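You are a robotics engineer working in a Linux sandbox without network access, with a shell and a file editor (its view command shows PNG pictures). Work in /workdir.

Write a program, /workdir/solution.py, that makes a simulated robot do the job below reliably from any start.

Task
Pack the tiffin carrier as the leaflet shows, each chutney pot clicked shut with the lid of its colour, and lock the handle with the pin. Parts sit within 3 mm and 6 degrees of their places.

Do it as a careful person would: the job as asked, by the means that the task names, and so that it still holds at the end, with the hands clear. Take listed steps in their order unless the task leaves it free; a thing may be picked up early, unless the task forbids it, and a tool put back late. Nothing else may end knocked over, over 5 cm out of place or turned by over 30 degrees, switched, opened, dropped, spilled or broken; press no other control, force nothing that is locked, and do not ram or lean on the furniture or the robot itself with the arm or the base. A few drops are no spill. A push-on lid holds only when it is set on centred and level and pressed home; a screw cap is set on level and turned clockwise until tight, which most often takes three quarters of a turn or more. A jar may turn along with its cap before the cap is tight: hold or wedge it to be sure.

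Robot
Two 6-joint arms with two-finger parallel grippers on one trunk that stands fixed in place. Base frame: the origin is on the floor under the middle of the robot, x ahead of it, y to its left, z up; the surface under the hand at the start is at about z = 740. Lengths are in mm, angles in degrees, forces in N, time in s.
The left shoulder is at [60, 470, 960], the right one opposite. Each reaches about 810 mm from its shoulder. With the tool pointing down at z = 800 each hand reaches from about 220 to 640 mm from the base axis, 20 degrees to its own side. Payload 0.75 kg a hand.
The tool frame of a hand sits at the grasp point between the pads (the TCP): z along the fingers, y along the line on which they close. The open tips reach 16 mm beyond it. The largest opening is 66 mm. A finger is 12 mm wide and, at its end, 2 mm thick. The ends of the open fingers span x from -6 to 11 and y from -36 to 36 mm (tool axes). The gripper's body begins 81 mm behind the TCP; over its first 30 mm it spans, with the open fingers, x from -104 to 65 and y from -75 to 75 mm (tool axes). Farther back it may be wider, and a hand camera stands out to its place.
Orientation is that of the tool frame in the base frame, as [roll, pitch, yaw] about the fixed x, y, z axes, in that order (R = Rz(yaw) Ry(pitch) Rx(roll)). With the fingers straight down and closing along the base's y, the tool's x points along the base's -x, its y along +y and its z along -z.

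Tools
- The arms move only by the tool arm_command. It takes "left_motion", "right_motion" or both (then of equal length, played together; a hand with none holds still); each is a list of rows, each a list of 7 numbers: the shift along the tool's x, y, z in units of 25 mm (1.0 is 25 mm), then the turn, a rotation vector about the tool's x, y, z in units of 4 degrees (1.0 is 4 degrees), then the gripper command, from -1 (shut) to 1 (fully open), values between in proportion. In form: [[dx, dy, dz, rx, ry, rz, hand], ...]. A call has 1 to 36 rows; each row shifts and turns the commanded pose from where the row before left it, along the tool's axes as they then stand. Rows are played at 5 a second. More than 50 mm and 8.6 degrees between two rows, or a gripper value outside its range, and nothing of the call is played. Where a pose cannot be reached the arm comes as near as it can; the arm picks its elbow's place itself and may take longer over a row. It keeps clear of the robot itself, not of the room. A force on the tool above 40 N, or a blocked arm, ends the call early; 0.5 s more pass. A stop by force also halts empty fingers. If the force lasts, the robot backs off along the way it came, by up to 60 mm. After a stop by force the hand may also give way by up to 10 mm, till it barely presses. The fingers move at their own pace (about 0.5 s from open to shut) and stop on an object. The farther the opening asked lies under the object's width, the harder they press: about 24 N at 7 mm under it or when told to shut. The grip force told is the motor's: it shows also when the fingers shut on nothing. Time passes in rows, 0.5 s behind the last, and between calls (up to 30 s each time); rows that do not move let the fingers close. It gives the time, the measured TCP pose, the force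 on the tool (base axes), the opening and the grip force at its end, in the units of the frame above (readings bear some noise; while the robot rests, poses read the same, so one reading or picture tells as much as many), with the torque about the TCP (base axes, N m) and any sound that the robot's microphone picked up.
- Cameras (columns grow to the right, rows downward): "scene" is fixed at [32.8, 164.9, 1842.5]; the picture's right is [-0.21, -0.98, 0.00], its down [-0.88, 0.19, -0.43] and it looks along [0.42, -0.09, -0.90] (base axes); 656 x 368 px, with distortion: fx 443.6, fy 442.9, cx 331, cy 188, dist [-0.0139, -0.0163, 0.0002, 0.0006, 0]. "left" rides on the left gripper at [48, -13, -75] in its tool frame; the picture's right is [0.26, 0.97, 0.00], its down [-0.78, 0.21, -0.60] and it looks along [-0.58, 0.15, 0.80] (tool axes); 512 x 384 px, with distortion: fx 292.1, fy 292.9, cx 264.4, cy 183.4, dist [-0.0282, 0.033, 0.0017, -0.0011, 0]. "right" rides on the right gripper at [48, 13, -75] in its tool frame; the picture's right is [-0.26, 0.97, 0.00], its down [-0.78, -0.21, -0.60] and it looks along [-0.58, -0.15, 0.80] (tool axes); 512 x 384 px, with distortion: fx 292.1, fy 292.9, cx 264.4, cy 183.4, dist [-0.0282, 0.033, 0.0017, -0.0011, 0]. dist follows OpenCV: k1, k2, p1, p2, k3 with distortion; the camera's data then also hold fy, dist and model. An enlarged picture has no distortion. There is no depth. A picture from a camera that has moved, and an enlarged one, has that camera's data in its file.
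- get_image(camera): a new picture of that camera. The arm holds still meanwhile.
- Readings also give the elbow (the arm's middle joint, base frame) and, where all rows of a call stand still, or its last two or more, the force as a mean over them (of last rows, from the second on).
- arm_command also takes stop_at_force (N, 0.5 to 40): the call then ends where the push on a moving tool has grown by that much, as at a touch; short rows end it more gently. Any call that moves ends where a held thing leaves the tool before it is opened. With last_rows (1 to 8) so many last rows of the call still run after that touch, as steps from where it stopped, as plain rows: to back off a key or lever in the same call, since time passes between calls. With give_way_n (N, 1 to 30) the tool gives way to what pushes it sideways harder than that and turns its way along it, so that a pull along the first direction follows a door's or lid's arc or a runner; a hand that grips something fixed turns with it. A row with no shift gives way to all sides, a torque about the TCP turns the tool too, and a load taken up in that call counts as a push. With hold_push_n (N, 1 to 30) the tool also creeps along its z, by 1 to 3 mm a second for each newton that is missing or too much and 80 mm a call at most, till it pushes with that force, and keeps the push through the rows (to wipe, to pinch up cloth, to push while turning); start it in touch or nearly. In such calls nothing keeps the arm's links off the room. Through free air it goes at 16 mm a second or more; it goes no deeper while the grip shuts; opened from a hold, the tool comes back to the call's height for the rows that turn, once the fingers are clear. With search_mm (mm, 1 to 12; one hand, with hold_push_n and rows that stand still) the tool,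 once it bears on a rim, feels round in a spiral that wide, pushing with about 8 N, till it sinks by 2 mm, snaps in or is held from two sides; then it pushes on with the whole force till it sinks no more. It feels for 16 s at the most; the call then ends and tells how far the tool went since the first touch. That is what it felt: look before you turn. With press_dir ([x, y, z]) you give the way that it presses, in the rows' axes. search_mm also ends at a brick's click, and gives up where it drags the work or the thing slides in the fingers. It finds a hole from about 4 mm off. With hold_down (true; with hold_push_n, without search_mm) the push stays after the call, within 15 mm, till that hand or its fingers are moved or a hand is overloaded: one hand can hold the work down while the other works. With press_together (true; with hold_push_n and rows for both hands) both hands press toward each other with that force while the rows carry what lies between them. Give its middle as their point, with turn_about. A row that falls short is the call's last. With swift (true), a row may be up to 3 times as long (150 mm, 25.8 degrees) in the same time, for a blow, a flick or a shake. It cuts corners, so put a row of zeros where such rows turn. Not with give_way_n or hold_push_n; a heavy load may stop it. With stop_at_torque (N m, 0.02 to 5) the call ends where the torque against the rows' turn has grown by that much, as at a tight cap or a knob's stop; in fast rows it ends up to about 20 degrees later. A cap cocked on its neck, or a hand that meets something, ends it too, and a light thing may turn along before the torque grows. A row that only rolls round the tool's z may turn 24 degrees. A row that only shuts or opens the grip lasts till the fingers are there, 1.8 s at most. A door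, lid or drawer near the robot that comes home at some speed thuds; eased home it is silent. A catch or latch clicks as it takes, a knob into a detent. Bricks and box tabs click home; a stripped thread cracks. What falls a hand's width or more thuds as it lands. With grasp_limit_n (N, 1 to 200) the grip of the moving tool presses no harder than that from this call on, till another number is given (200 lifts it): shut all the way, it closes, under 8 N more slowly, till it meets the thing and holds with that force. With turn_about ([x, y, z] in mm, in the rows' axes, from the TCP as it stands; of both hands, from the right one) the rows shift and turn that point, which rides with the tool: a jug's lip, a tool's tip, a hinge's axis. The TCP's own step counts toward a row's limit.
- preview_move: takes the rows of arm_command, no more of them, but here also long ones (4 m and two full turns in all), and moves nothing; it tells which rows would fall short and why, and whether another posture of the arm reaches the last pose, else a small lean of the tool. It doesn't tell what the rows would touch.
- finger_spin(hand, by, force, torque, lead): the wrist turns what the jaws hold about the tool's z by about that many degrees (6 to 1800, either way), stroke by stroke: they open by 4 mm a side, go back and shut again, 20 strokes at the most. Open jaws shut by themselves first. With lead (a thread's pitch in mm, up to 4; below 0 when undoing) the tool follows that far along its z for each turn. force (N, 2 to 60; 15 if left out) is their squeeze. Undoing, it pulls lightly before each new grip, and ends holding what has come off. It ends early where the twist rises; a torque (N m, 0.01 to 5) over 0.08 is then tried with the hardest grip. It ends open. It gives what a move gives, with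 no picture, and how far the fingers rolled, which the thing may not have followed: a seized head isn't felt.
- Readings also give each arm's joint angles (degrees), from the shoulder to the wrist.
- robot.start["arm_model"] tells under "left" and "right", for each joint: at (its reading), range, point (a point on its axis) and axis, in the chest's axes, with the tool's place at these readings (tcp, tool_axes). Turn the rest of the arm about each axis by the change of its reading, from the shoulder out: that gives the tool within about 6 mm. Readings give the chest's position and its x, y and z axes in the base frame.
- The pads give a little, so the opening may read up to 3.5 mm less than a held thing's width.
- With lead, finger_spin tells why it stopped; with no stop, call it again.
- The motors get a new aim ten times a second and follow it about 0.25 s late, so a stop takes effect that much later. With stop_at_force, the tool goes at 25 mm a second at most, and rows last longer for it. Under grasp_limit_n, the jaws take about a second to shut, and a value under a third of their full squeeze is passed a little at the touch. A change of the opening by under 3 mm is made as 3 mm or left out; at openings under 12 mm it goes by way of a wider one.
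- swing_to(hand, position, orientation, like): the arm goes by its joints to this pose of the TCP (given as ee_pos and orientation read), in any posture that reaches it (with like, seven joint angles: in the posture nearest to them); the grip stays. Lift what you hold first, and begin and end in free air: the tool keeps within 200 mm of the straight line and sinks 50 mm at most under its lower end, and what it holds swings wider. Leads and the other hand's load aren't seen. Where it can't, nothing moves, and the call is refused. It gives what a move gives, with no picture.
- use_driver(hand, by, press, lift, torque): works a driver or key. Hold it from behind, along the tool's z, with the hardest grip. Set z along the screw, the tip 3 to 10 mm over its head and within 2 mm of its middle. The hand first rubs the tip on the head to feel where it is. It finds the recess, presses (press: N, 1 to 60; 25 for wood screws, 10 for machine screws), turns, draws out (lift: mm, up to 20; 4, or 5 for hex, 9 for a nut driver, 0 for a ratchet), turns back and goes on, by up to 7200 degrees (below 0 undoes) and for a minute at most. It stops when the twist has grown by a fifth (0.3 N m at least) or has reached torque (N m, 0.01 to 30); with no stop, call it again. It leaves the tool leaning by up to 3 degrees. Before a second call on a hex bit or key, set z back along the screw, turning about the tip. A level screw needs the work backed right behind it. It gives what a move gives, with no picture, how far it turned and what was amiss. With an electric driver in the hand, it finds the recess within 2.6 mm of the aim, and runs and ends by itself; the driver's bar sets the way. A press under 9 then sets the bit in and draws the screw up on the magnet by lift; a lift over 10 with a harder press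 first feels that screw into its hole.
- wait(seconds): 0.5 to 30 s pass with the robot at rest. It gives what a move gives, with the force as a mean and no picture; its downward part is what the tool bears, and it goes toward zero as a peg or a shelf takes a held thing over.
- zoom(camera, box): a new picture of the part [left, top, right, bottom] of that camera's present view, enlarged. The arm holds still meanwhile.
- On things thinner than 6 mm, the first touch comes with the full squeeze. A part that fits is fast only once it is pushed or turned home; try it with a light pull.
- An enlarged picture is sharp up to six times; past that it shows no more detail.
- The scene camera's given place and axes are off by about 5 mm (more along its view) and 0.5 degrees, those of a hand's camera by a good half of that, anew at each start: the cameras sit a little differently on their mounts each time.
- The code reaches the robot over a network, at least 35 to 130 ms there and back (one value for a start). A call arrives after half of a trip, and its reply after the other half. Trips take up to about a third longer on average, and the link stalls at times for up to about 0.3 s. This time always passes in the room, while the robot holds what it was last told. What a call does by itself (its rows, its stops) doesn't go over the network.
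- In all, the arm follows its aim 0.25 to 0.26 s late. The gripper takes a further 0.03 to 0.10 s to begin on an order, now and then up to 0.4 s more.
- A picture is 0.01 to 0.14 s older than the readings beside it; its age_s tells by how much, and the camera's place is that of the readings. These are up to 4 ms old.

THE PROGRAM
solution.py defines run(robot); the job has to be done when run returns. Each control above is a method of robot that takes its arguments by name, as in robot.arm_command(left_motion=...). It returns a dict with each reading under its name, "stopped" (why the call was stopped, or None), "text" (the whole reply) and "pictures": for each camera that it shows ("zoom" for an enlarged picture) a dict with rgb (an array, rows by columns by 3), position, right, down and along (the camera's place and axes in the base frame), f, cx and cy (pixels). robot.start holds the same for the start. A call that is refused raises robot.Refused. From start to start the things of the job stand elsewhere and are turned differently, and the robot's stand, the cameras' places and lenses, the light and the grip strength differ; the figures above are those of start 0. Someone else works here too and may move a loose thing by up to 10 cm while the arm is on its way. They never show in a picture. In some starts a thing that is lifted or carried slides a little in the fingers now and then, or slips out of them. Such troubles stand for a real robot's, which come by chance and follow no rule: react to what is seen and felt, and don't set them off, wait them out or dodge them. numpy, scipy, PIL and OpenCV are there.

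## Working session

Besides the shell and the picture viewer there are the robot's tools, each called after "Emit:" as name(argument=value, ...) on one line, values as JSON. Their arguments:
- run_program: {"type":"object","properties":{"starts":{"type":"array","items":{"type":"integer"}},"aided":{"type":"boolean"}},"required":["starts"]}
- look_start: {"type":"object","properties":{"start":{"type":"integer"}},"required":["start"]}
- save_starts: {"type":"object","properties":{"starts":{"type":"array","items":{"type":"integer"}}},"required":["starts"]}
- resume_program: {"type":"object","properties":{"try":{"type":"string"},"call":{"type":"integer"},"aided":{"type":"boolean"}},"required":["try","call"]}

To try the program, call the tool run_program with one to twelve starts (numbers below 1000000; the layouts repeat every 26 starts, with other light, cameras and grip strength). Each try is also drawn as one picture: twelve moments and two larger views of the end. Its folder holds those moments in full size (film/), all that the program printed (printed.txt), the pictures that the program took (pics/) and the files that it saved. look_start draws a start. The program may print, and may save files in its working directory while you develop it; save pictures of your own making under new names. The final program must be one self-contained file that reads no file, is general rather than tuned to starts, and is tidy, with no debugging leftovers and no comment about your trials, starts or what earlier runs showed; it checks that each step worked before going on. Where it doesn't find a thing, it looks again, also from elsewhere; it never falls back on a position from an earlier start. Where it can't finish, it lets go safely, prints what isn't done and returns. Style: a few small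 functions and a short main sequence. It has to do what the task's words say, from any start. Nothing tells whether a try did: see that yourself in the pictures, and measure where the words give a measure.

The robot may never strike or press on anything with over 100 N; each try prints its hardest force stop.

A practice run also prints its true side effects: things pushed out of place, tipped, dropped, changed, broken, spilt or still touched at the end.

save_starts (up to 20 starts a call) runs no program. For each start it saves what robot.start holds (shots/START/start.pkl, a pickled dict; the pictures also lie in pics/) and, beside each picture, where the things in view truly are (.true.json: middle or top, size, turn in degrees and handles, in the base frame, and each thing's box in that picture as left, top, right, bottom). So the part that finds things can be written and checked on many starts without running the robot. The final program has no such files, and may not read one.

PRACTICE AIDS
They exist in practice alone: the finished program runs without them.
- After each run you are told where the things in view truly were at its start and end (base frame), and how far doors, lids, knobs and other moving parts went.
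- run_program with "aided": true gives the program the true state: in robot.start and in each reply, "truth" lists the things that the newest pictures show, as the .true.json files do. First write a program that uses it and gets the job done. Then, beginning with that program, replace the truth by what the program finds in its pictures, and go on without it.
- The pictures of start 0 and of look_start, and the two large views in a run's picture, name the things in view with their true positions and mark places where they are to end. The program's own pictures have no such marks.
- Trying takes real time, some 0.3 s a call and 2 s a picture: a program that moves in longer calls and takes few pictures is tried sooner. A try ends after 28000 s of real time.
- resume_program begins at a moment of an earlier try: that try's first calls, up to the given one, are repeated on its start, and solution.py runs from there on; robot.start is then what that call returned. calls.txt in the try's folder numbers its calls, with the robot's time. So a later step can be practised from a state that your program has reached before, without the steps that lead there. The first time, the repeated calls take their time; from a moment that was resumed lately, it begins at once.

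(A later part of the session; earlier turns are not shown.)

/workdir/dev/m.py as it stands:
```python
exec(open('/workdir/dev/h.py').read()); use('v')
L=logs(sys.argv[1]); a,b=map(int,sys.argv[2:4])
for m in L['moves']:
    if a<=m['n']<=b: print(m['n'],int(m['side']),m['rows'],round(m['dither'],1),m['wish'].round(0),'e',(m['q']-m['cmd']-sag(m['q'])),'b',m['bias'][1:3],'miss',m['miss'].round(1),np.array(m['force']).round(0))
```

View /workdir/tmp/a.png

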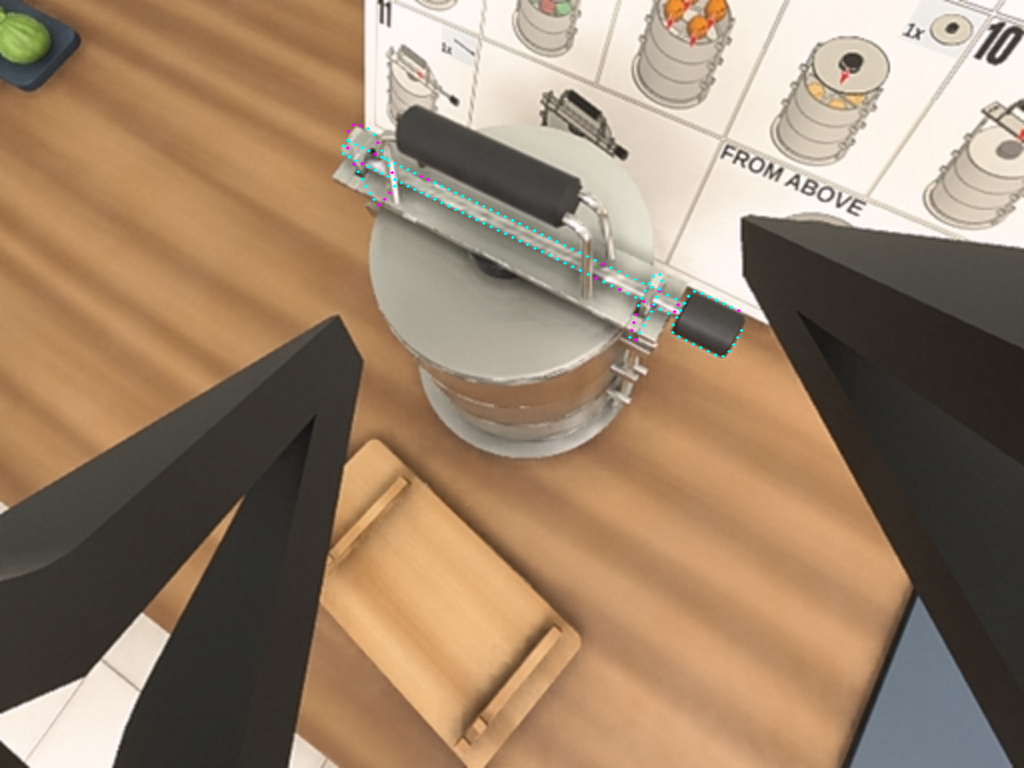

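```bash
cd /workdir && python3 dev/m.py 019_start5 1165 1184 | cut -c1-170; awk '/^\[116[0-9]\]|^\[117[0-9]\]|^\[118[0-3]\]/' runs/019_start5/notes.txt | grep -v "pin hand" | cut -c1-100; python3 dev/m.py 021_start1 898 921 | cut -c1-170
```

```text
1165 -1 19 0.0 [  31.   20.  106.   60.   22. -112.] e [ 0.16  0.19  0.06 -0.   -0.06 -0.34] b [ 0.13 -0.02] miss [ 0.7 -0.8  3.1] [ 1.  1. -1.]
1167 -1 20 1.4 [  31.   20.  106.   60.   22. -112.] e [ 0.06  0.1   0.35  0.12  0.04 -0.26] b [ 0.13 -0.02] miss [1.7 0.5 4. ] [-3. -1.  0.]
1169 -1 23 1.4 [  32.   21.  104.   55.   21. -106.] e [-0.13  0.28 -0.21 -0.74  0.11  0.31] b [ 0.13 -0.02] miss [-1.6  1.   2.9] [-1. -0. -2.]
1171 -1 20 1.4 [  33.   22.  103.   53.   21. -103.] e [ 0.08 -0.02  0.39  0.34 -0.12 -0.78] b [ 0.13 -0.02] miss [1.3 0.3 2.8] [-1. -1. -2.]
1172 -1 20 1.4 [  33.   22.  103.   53.   21. -103.] e [ 0.11  0.14  0.05 -0.77  0.24  0.14] b [ 0.08 -0.21] miss [ 0.6 -0.2  2. ] [-1. -0. -3.]
1173 -1 20 1.4 [  33.   22.  103.   53.   21. -103.] e [ 0.17  0.11  0.17 -0.71 -0.21  0.34] b [-0.01 -0.14] miss [-0.2  0.2  1.3] [ 4.  2. -3.]
1174 -1 20 1.4 [  33.   22.  103.   53.   21. -103.] e [ 0.21  0.21 -0.05 -0.92  0.01  0.66] b [-0.04 -0.15] miss [-0.1 -0.8  0.7] [-0.  0. -2.]
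1175 -1 20 1.4 [  33.   22.  103.   53.   21. -103.] e [ 0.12  0.24  0.08  0.13 -0.19 -0.62] b [-0.09 -0.09] miss [-0.7 -0.2  0.7] [ 2.  2. -2.]
1177 -1 26 1.4 [  27.   27.  106.   99.   37. -152.] e [-0.08  0.03  0.26  0.09 -0.   -0.46] b [-0.09 -0.09] miss [-1.4  1.8 -0.4] [ 1.  1. -1.]
1179 -1 33 1.4 [  33.   31.   97.   96.   31. -145.] e [-2.08 -0.29  0.13 -0.6  -0.49 -0.42] b [-0.09 -0.09] miss [-16.7  17.6  -2.7] [-1. -8. -0.]
1181 -1 26 1.4 [  36.   41.   86.  105.   38. -150.] e [-0.64 -0.22 -0.01 -0.23 -0.14  0.36] b [-0.09 -0.09] miss [-7.5  5.5 -4.1] [-2. -3.  0.]
1182 -1 20 1.4 [  36.   41.   86.  105.   38. -150.] e [-0.92 -0.11 -0.21 -0.23 -0.13  0.86] b [ 0.06 -0.04] miss [-7.3  5.  -2.2] [2. 1. 0.]
1183 -1 20 1.4 [  36.   41.   86.  105.   38. -150.] e [-1.05 -0.24  0.02  0.33 -0.15  0.29] b [0.08 0.06] miss [-6.1  4.8 -2.1] [ 2. -0.  0.]
1184 -1 15 0.0 [  30.   35.   97.  106.   44. -156.] e [-0.29 -0.04  0.05  0.67 -0.35  0.25] b [0. 0.] miss [-3.9  2.6 -0.5] [-0. -2. -0.]
[1160]   jaws 0.00 -> 16.40 F 32.80 miss [1.6 3.  3.7] [1.7 2.2 3.2]
[1164] checkpoint holding pin t 3562.90
[1168]   fit#437 uprights  0.48 [ 0.1 -0.  -0.2] [0.  0.  0.2]
[1170]   fit#439 uprights  0.50 [-0.2  0.1  0.3] [0. 0. 0.]
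[1176]   fit#471 uprights  0.69 [-0. -0.  0.] [0. 0. 0.]
[1178]   fit#503 uprights  0.00 [0. 0. 0.] [0. 0. 0.]
[1180]   fit#535 uprights  0.00 [0. 0. 0.] [0. 0. 0.]
[1183] PRINT something is in the right hand's way
899 -1 21 1.4 [  54.   33.   96. -104.   33.   37.] e [-0.05  0.15  0.15  0.38 -0.04 -0.08] b [0. 0.] miss [0.4 1.4 3.1] [ 1.  2. -1.]
900 -1 20 1.4 [  54.   33.   96. -104.   33.   37.] e [-0.01  0.11  0.43 -0.31 -0.11  0.3 ] b [-0.07 -0.08] miss [1.1 0.4 2.1] [-1.  0. -1.]
901 -1 20 1.4 [  54.   33.   96. -104.   33.   37.] e [-0.02  0.09  0.26  0.17  0.08 -0.28] b [-0.09 -0.22] miss [-0.   0.8  0.3] [-1.  1. -3.]
904 -1 25 1.4 [ 55.  36.  91. -99.  33.  33.] e [-0.17  0.12  0.29 -0.08 -0.09 -0.07] b [-0.09 -0.22] miss [-0.9  1.3  0.8] [ 1.  1. -2.]
907 -1 33 1.4 [ 59.  43.  76. -87.  36.  20.] e [ 0.01  0.    0.19  0.62  0.05 -0.75] b [-0.09 -0.22] miss [ 0.4  0.5 -0.1] [-1. -2. -1.]
910 -1 25 1.4 [ 62.  53.  56. -75.  40.   6.] e [ 0.09  0.25 -0.09  0.76  0.28 -0.62] b [-0.09 -0.22] miss [ 1.  -0.2  1.3] [-2. -6. -1.]
911 -1 20 1.4 [ 62.  53.  56. -75.  40.   6.] e [ 0.02  0.15  0.2   0.3   0.24 -0.35] b [-0.17 -0.06] miss [-0.1  0.9  0.8] [-0. -1. -2.]
912 -1 20 1.4 [ 62.  53.  56. -75.  40.   6.] e [ 0.02  0.19  0.14  0.37  0.22 -0.55] b [-0.16 -0.12] miss [-0.1  0.4  0.7] [ 1.  3. -2.]
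915 -1 25 1.4 [ 63.  58.  47. -70.  42.  -0.] e [ 0.03  0.33 -0.1   0.44  0.36 -0.63] b [-0.16 -0.12] miss [-0.2  0.2  0.9] [-0.  1. -3.]
918 -1 21 1.4 [ 63.  60.  44. -69.  43.  -2.] e [ 0.03  0.23  0.21  0.17  0.14 -0.03] b [-0.16 -0.12] miss [-0.   0.2  1.3] [-1. -0. -3.]
```

```bash
cd /workdir && ls -la src dev bak && wc -l src/*.py && cat src/a_*.py src/b_*.py
```

```text
bak:
total 20
drwxr-xr-x  5 agent agent 4096 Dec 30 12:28 .
drwxr-xr-x 11 agent agent 4096 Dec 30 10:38 ..
drwxr-xr-x  2 agent agent 4096 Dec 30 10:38 v1
drwxr-xr-x  2 agent agent 4096 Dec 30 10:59 v2
drwxr-xr-x  2 agent agent 4096 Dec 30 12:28 v3

dev:
total 272
drwxr-xr-x  3 agent agent 4096 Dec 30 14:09 .
drwxr-xr-x 11 agent agent 4096 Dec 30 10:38 ..
drwxr-xr-x  2 agent agent 4096 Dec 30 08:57 __pycache__
-rwxr-xr-x  1 agent agent  125 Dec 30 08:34 build.sh
-rw-r--r--  1 agent agent 2290 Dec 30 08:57 c0.py
-rw-r--r--  1 agent agent 3156 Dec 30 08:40 cal1.py
-rw-r--r--  1 agent agent 2922 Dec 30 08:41 cal2.py
-rw-r--r--  1 agent agent 2357 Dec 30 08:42 cal3.py
-rw-r--r--  1 agent agent 1917 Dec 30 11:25 e1.py
-rw-r--r--  1 agent agent 2213 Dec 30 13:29 e2.py
-rw-r--r--  1 agent agent 1164 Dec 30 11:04 e3.py
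-rw-r--r--  1 agent agent 1779 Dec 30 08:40 ed.py
-rw-r--r--  1 agent agent 3385 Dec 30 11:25 h.py
-rw-r--r--  1 agent agent 4549 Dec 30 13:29 harness.py
-rw-r--r--  1 agent agent 2686 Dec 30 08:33 kin.py
-rw-r--r--  1 agent agent  327 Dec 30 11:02 m.py
-rwxr-xr-x  1 agent agent  113 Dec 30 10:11 mk.sh
-rw-r--r--  1 agent agent 2666 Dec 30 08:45 mot.py
-rw-r--r--  1 agent agent  314 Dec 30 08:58 o.py
-rw-r--r--  1 agent agent  322 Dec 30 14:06 p.py
-rw-r--r--  1 agent agent  930 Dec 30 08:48 plot.py
-rw-r--r--  1 agent agent 1206 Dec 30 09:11 s1.py
-rw-r--r--  1 agent agent  837 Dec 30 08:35 sheet.py
-rw-r--r--  1 agent agent 2541 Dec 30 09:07 sift1.py
-rw-r--r--  1 agent agent  348 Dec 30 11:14 sub.py
-rw-r--r--  1 agent agent  972 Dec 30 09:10 t1.py
-rw-r--r--  1 agent agent 2261 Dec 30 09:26 t10.py
-rw-r--r--  1 agent agent  819 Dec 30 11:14 t11.py
-rw-r--r--  1 agent agent  433 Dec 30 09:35 t12.py
-rw-r--r--  1 agent agent  932 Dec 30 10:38 t13.py
-rw-r--r--  1 agent agent 1387 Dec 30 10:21 t14.py
-rw-r--r--  1 agent agent  307 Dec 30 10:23 t15.py
-rw-r--r--  1 agent agent  591 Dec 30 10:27 t16.py
-rw-r--r--  1 agent agent  966 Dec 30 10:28 t17.py
-rw-r--r--  1 agent agent  545 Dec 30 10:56 t18.py
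-rw-r--r--  1 agent agent  352 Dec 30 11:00 t19.py
-rw-r--r--  1 agent agent 2393 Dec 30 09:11 t2.py
-rw-r--r--  1 agent agent  886 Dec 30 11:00 t20.py
-rw-r--r--  1 agent agent 2926 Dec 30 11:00 t21.py
-rw-r--r--  1 agent agent 1939 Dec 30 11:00 t22.py
-rw-r--r--  1 agent agent 3319 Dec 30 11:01 t23.py
-rw-r--r--  1 agent agent  729 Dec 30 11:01 t24.py
-rw-r--r--  1 agent agent  536 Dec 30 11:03 t25.py
-rw-r--r--  1 agent agent  547 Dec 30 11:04 t26.py
-rw-r--r--  1 agent agent 1013 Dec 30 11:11 t27.py
-rw-r--r--  1 agent agent 1014 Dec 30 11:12 t28.py
-rw-r--r--  1 agent agent  600 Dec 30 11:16 t29.py
-rw-r--r--  1 agent agent  936 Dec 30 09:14 t3.py
-rw-r--r--  1 agent agent  831 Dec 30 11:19 t30.py
-rw-r--r--  1 agent agent  593 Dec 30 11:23 t31.py
-rw-r--r--  1 agent agent  687 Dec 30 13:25 t32.py
-rw-r--r--  1 agent agent 1192 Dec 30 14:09 t33.py
-rw-r--r--  1 agent agent 1471 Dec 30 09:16 t4.py
-rw-r--r--  1 agent agent 1212 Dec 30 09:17 t5.py
-rw-r--r--  1 agent agent 1113 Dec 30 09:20 t6.py
-rw-r--r--  1 agent agent  525 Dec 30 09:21 t7.py
-rw-r--r--  1 agent agent  598 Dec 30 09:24 t8.py
-rw-r--r--  1 agent agent  223 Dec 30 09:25 t9.py
-rw-r--r--  1 agent agent  695 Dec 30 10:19 v.py
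-rw-r--r--  1 agent agent  416 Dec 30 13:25 v2.py
-rw-r--r--  1 agent agent  264 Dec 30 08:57 x0.npy
-rw-r--r--  1 agent agent 2493 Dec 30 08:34 x1.py
-rw-r--r--  1 agent agent 1349 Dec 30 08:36 x2.py
-rw-r--r--  1 agent agent  620 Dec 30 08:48 x3.py
-rw-r--r--  1 agent agent  705 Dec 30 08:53 x4.py
-rw-r--r--  1 agent agent 2734 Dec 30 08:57 x5.py
-rw-r--r--  1 agent agent  897 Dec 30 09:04 x6.py

src:
total 100
drwxr-xr-x  2 agent agent  4096 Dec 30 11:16 .
drwxr-xr-x 11 agent agent  4096 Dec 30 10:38 ..
-rw-r--r--  1 agent agent  2970 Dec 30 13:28 a_geo.py
-rw-r--r--  1 agent agent  9508 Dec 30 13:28 b_arm.py
-rw-r--r--  1 agent agent  5175 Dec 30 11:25 c_view.py
-rw-r--r--  1 agent agent  7051 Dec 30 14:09 d_shapes.py
-rw-r--r--  1 agent agent  8386 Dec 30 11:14 e_fit.py
-rw-r--r--  1 agent agent  7332 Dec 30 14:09 f_world.py
-rw-r--r--  1 agent agent 15512 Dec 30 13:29 g_plan.py
-rw-r--r--  1 agent agent  7241 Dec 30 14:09 h_look.py
-rw-r--r--  1 agent agent  7803 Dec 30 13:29 i_hand.py
-rw-r--r--  1 agent agent  4168 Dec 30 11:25 j_job.py
  104 src/a_geo.py
  179 src/b_arm.py
  107 src/c_view.py
  129 src/d_shapes.py
  156 src/e_fit.py
  137 src/f_world.py
  277 src/g_plan.py
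  159 src/h_look.py
  173 src/i_hand.py
   96 src/j_job.py
 1517 total
"""Packs the tiffin carrier as its leaflet shows and locks the handle with the pin.

Both arms first calibrate themselves on their own pictures. Every part is then found by fitting
its outline, taken with a grip planned for clearance, measured in the hand, set down and checked.
Lengths are in mm; a pose is a 4 x 4 matrix in the base frame.
"""
import copy
import functools
import itertools

import cv2
import numpy as np
from scipy import ndimage
from scipy.optimize import linear_sum_assignment
from scipy.spatial import ConvexHull, cKDTree
from scipy.spatial.transform import Rotation

X, Y, Z = np.eye(3)
TABLE = 740.0


class Trouble(Exception):
    """A step went wrong in a way that another attempt may mend."""


# ---------------------------------------------------------------- geometry

def unit(v):
    v = np.asarray(v, float)
    return v / (np.linalg.norm(v, axis=-1, keepdims=True) + 1e-12)


def shift(p):
    T = np.eye(4)
    T[:3, 3] = p
    return T


def turn(degrees):
    """The pose that turns by a rotation vector."""
    T = np.eye(4)
    T[:3, :3] = cv2.Rodrigues(np.radians(np.asarray(degrees, float)))[0]
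    return T


def frame(p, z, x):
    """The pose at p with this z axis and its x axis as near to x as can be."""
    z = unit(z)
    y = unit(np.cross(z, x))
    T = shift(p)
    T[:3, :3] = np.column_stack([np.cross(y, z), y, z])
    return T


def inv(T):
    return np.linalg.inv(T)


def carry(T, points):
    return np.asarray(points, float) @ T[:3, :3].T + T[:3, 3]


def twist(T):
    """The rotation vector of a pose, in degrees."""
    return np.degrees(cv2.Rodrigues(np.ascontiguousarray(T[:3, :3]))[0].ravel())


def yaw_of(T):
    return np.degrees(np.arctan2(T[1, 0], T[0, 0]))


def upright(p, yaw=0.0):
    return shift(p) @ turn(Z * yaw)


def spun(T, degrees):
    """The pose turned about its own origin, by a rotation vector in the base's axes."""
    return shift(T[:3, 3]) @ turn(degrees) @ shift(-T[:3, 3]) @ T


def blend(A, B, k):
    T = A @ turn(k * twist(inv(A) @ B))
    T[:3, 3] = A[:3, 3] + k * (B[:3, 3] - A[:3, 3])
    return T


def between(A, B, mm, degrees):
    """Poses on the straight way from A to B, B included, in steps no longer than given."""
    n = int(max(np.linalg.norm(B[:3, 3] - A[:3, 3]) / mm, np.linalg.norm(twist(inv(A) @ B)) / degrees)) + 1
    return [blend(A, B, k / n) for k in range(1, n + 1)]


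def solve(residuals, x, sigma, scales, trust=0.25):
    """Robust Gauss-Newton steps from x, one for each scale, with a prior of this sigma about zero."""
    free = np.flatnonzero(sigma)
    x = np.array(x, float)
    for scale in scales:
        r = residuals(x)
        J = np.array([residuals(x + 1e-3 * step) - r for step in np.diag(sigma)[free]]).T * 1e3
        w = trust / (scale * (1 + (r / scale) ** 2)) ** 2
        H = J.T @ (J * w[:, None]) + np.eye(len(free))
        x[free] -= sigma[free] * np.linalg.solve(H, J.T @ (w * r) + x[free] / sigma[free])
    return x


# ---------------------------------------------------------------- arms

UPPER_ARM, FOREARM, HAND = np.array([59.55, 0.0, 300.0]), 300.0, 199.7
JOINT_LOW = np.array([-120.0, -80.0, 24.0, -125.0, 14.0, -168.0])
JOINT_HIGH = np.array([120.0, 67.0, 168.0, 125.0, 121.0, 168.0])
DITHER = np.array([0.5, 1.2, -0.7, 0.7, 0.7, 0.7])
FADING = np.vstack([np.linspace([1.4] * 6, [0.4, 0.4, 0.1, 0.4, 0.4, 1], 14), np.linspace(1.0, 0.5, 5)[:, None] * np.eye(6)[5]])
FRICTION = np.array([0.1, 0.85, 0.35, 0.2, 0.3, 0.2])
STIFFNESS = np.array([1.2, 4.3, 3.5, 0.45, 1.0, 0.1])
FLEX = 0.2
WIDEST = 66.0


def forward(q):
    """The tool's pose relative to the shoulder at these joint angles."""
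    return (turn(Z * q[0]) @ turn(Y * q[1]) @ shift(UPPER_ARM) @ turn(Y * q[2]) @ shift(Z * FOREARM)
            @ turn(Z * q[3]) @ turn(Y * q[4]) @ turn(Z * q[5]) @ shift(Z * HAND))


def inverse(T):
    """The elbow-up joint angles for a tool pose relative to the shoulder; NaN where out of reach."""
    w = T[:3, 3] - HAND * T[:3, 2]
    upper, crank = np.linalg.norm(UPPER_ARM), np.arctan2(UPPER_ARM[0], UPPER_ARM[2])
    cos = (w @ w - upper ** 2 - FOREARM ** 2) / (2 * upper * FOREARM)
    if abs(cos) > 1:
        return np.full(6, np.nan)
    bend = np.arccos(cos)
    lift = np.arctan2(np.hypot(w[0], w[1]), w[2]) - np.arctan2(FOREARM * np.sin(bend), upper + FOREARM * cos)
    q = np.degrees([np.arctan2(w[1], w[0]), lift - crank, bend + crank])
    M = (turn(Z * q[0]) @ turn(Y * (q[1] + q[2]))).T @ T
    wrist = [np.arctan2(M[1, 2], M[0, 2]), np.arccos(np.clip(M[2, 2], -1, 1)), np.arctan2(M[2, 1], -M[2, 0])]
    return np.r_[q, np.degrees(wrist)]


def sag(q):
    """By how much gravity bends each soft joint beyond its command; FLEX times that more goes unread."""
    upper, fore = np.sin(np.radians([q[1] + 11, q[1] + q[2]]))
    return np.array([0.0, 0.7 * upper + 0.7 * fore, 0.45 * fore, 0.0, 0.0, 0.0])


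class Arm:
    """One arm with its calibration: joint offsets, camera mount, shoulder pose and focal length."""

    SIGMA = np.array([1, .7, .7, 2.5, 2.5, 2.5, .4, .4, .4, 3, 3, 4, .5, .5, 4, 4, 3, .003])

    def __init__(self, robot, name):
        self.robot, self.name = robot, name
        self.side = 1.0 if name == "left" else -1.0
        self.shoulder = np.array([60.0, 470.0 * self.side, 960.0])
        self.mount = frame([48, -13 * self.side, -75], [-0.58, 0.155 * self.side, 0.80], [0.259 * self.side, 0.966, 0])
        self.calibration = np.zeros(len(self.SIGMA))
        self.read(robot.start)
        self.wish, self.command, self.bias = self.q.copy(), self.q - sag(self.q), np.zeros(6)
        self.jaws, self.way, self.load, self.plan, self.hold = WIDEST, [], None, None, None

    def read(self, reply):
        T = shift(reply[self.name + "_ee_pos"] - self.shoulder)
        T[:3, :3] = Rotation.from_euler("xyz", reply[self.name + "_orientation"], degrees=True).as_matrix()
        self.q, self.opening, self.reply = inverse(T), reply[self.name + "_opening"], reply

    def base(self):
        return shift(self.shoulder + self.calibration[14:17]) @ turn([*self.calibration[12:14], 0])

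    def tool(self, q=None):
        """Where the tool truly is at these joint readings, by default the present ones."""
        q = self.q if q is None else q
        return self.base() @ forward(q + self.calibration[:6] + FLEX * sag(q))

    def lens(self):
        """The camera's pose in the tool's frame."""
        return shift(self.calibration[9:12]) @ self.mount @ turn(self.calibration[6:9])

    def joints(self, T, spare=0.0):
        """The joint readings at which the tool is truly at T, or None if it cannot get there."""
        q = inverse(inv(self.base()) @ T) - self.calibration[:6]
        q -= FLEX * sag(q)
        return q if np.all((q > JOINT_LOW + spare) & (q < JOINT_HIGH - spare)) else None

    def toward(self, T):
        """The joint readings for T, or, where that is just out of reach, for T leaning a little outward."""
        axis = unit(np.cross(T[:3, 2], T[:3, 3] - self.shoulder))
        for degrees in np.arange(0, 5, 0.25):
            if (q := self.joints(spun(T, degrees * axis), -1.0)) is not None:
                return q
        raise Trouble(f"the {self.name} arm cannot reach")

    def pressing(self, q, newtons):
        """The joint readings to aim at, so that a tool that is held up at q presses straight down."""
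        levers = np.array([(forward(q + step) - forward(q))[2, 3] for step in np.eye(6)]) / np.radians(1000)
        return q - newtons * levers / STIFFNESS

    def mirrored(self, q):
        return np.array(q, float) * [self.side, 1, 1, self.side, 1, self.side]

    def send(self, commands, **options):
        """Plays these joint commands as rows; a call that ends early raises Trouble."""
        for start in range(0, len(commands), 36):
            part = commands[start:start + 36]
            poses = [forward(q) for q in [self.command] + part]
            steps = [inv(A) @ B for A, B in zip(poses, poses[1:])]
            rows = [[*map(float, S[:3, 3] / 25), *map(float, twist(S) / 4), 2 * self.jaws / WIDEST - 1] for S in steps]
            self.read(self.robot.arm_command(**{self.name + "_motion": rows}, **options))
            self.command = part[-1]
            if self.reply["stopped"]:
                why, self.command, self.wish = self.reply["stopped"], self.q - sag(self.q), self.q.copy()
                self.resync()
                raise Trouble(f"the {self.name} arm stopped: {why}")

    def resync(self):
        """Sets the robot's commanded pose anew, so that it and the one kept here agree."""
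        T = forward(self.command)
        like = np.insert(self.mirrored(self.command) * [-1, 1, 1, -1, 1, -1], 2, 0.0)
        try:
            self.read(self.robot.swing_to(
                hand=self.name, position=(T[:3, 3] + self.shoulder).tolist(), like=like.tolist(),
                orientation=Rotation.from_matrix(T[:3, :3]).as_euler("xyz", degrees=True).tolist()))
        except self.robot.Refused:
            pass

    def follow(self, path, dither=0.0):
        """Passes through these joint readings, a row each. Dither frees the joints from their friction."""
        shakes = DITHER * dither * (-1.0) ** np.arange(len(path))[:, None]
        pushes = FRICTION * np.clip(np.diff([self.wish, *path], axis=0) / 0.1, -1, 1) * (0.4 if np.any(dither) else 1.0)
        extras = [*(pushes + shakes), 0 if np.any(dither) else pushes[-1], 0]
        self.wish = path[-1]
        self.send([q - sag(q) + self.bias + extra for q, extra in zip([*path, path[-1], path[-1]], extras)])

    def travel(self, *stops, mm=32.0):
        """Moves by the joints through these readings, gently at both ends."""
        fine = np.vstack([np.linspace(a, b, int(abs(a - b).max() / 3) + 2) for a, b in zip([self.wish, *stops], stops)])
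        steps = [inv(forward(a)) @ forward(b) for a, b in zip(fine, fine[1:])]
        run = np.r_[0, np.cumsum([max(np.linalg.norm(S[:3, 3]) / mm, np.linalg.norm(twist(S)) / 6.5) for S in steps])]
        n = int(run[-1]) + 3
        at = np.cumsum(np.minimum(np.minimum(np.arange(1, n + 1), np.arange(n, 0, -1)), 2.5))
        self.follow(list(np.column_stack([np.interp(at / at[-1] * run[-1], run, angles) for angles in fine.T])))

    def line(self, *stops, mm=10.0, dither=1.0):
        """Moves the tool straight through these poses; with dither it ends by letting that die away."""
        path = [self.toward(P) for A, B in zip([self.tool(self.wish), *stops], stops) for P in between(A, B, mm, 3.0)]
        if abs(np.diff([self.wish] + path, axis=0)).max() > 30:
            raise Trouble(f"the {self.name} arm cannot go straight there")
        fading = FADING if dither else FADING[:0]
        self.follow(path + [path[-1]] * len(fading), dither * np.vstack([np.ones((len(path), 6)), fading]))

    def miss(self):
        """From where the tool is to where it should be."""
        return self.tool(self.wish)[:3, 3] - self.tool()[:3, 3]

    def settle(self, T, within=0.7, height=2.5):
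        """Brings the tool to T in free air, this near across and in height, and learns the joints' bias."""
        least = np.inf
        for attempt in range(8):
            self.line(T)
            least = min(least, np.linalg.norm(self.miss()))
            if np.linalg.norm(self.miss() / [within, within, height]) < 1 + 0.1 * attempt:
                return
            if least > 7 and attempt >= 2:
                self.bias = np.zeros(6)
                raise Trouble(f"something is in the {self.name} hand's way")
            self.bias = np.clip(self.bias + np.clip(self.wish - self.q, -0.6, 0.6) / (2 + attempt / 2), -1, 1)

    def press(self, newtons):
        """Pushes straight down on what the tool touches, eases off again, and tells whether it clicked."""
        shares = (0.1, 0.2, 0.4, 0.6, 0.8, 0.9, 1, 1, 1, 0.6, 0.3, 0)
        self.send([self.pressing(self.q, k * newtons) - sag(self.q) + self.bias for k in shares])
        self.wish = self.q.copy()
        return "click" in self.reply["text"]

    def holding(self):
        return self.load is not None and self.opening > 0.5 * self.plan.grip.width

    def set_jaws(self, opening, force=200.0):
        self.jaws = float(np.clip(opening, 0, WIDEST))
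        self.send([self.command] * 2, grasp_limit_n=force)

    def look(self, box=(0, 0, 512, 384)):
        reply = self.robot.zoom(camera=self.name, box=[int(edge) for edge in box])
        return View(self, reply["pictures"]["zoom"])
```

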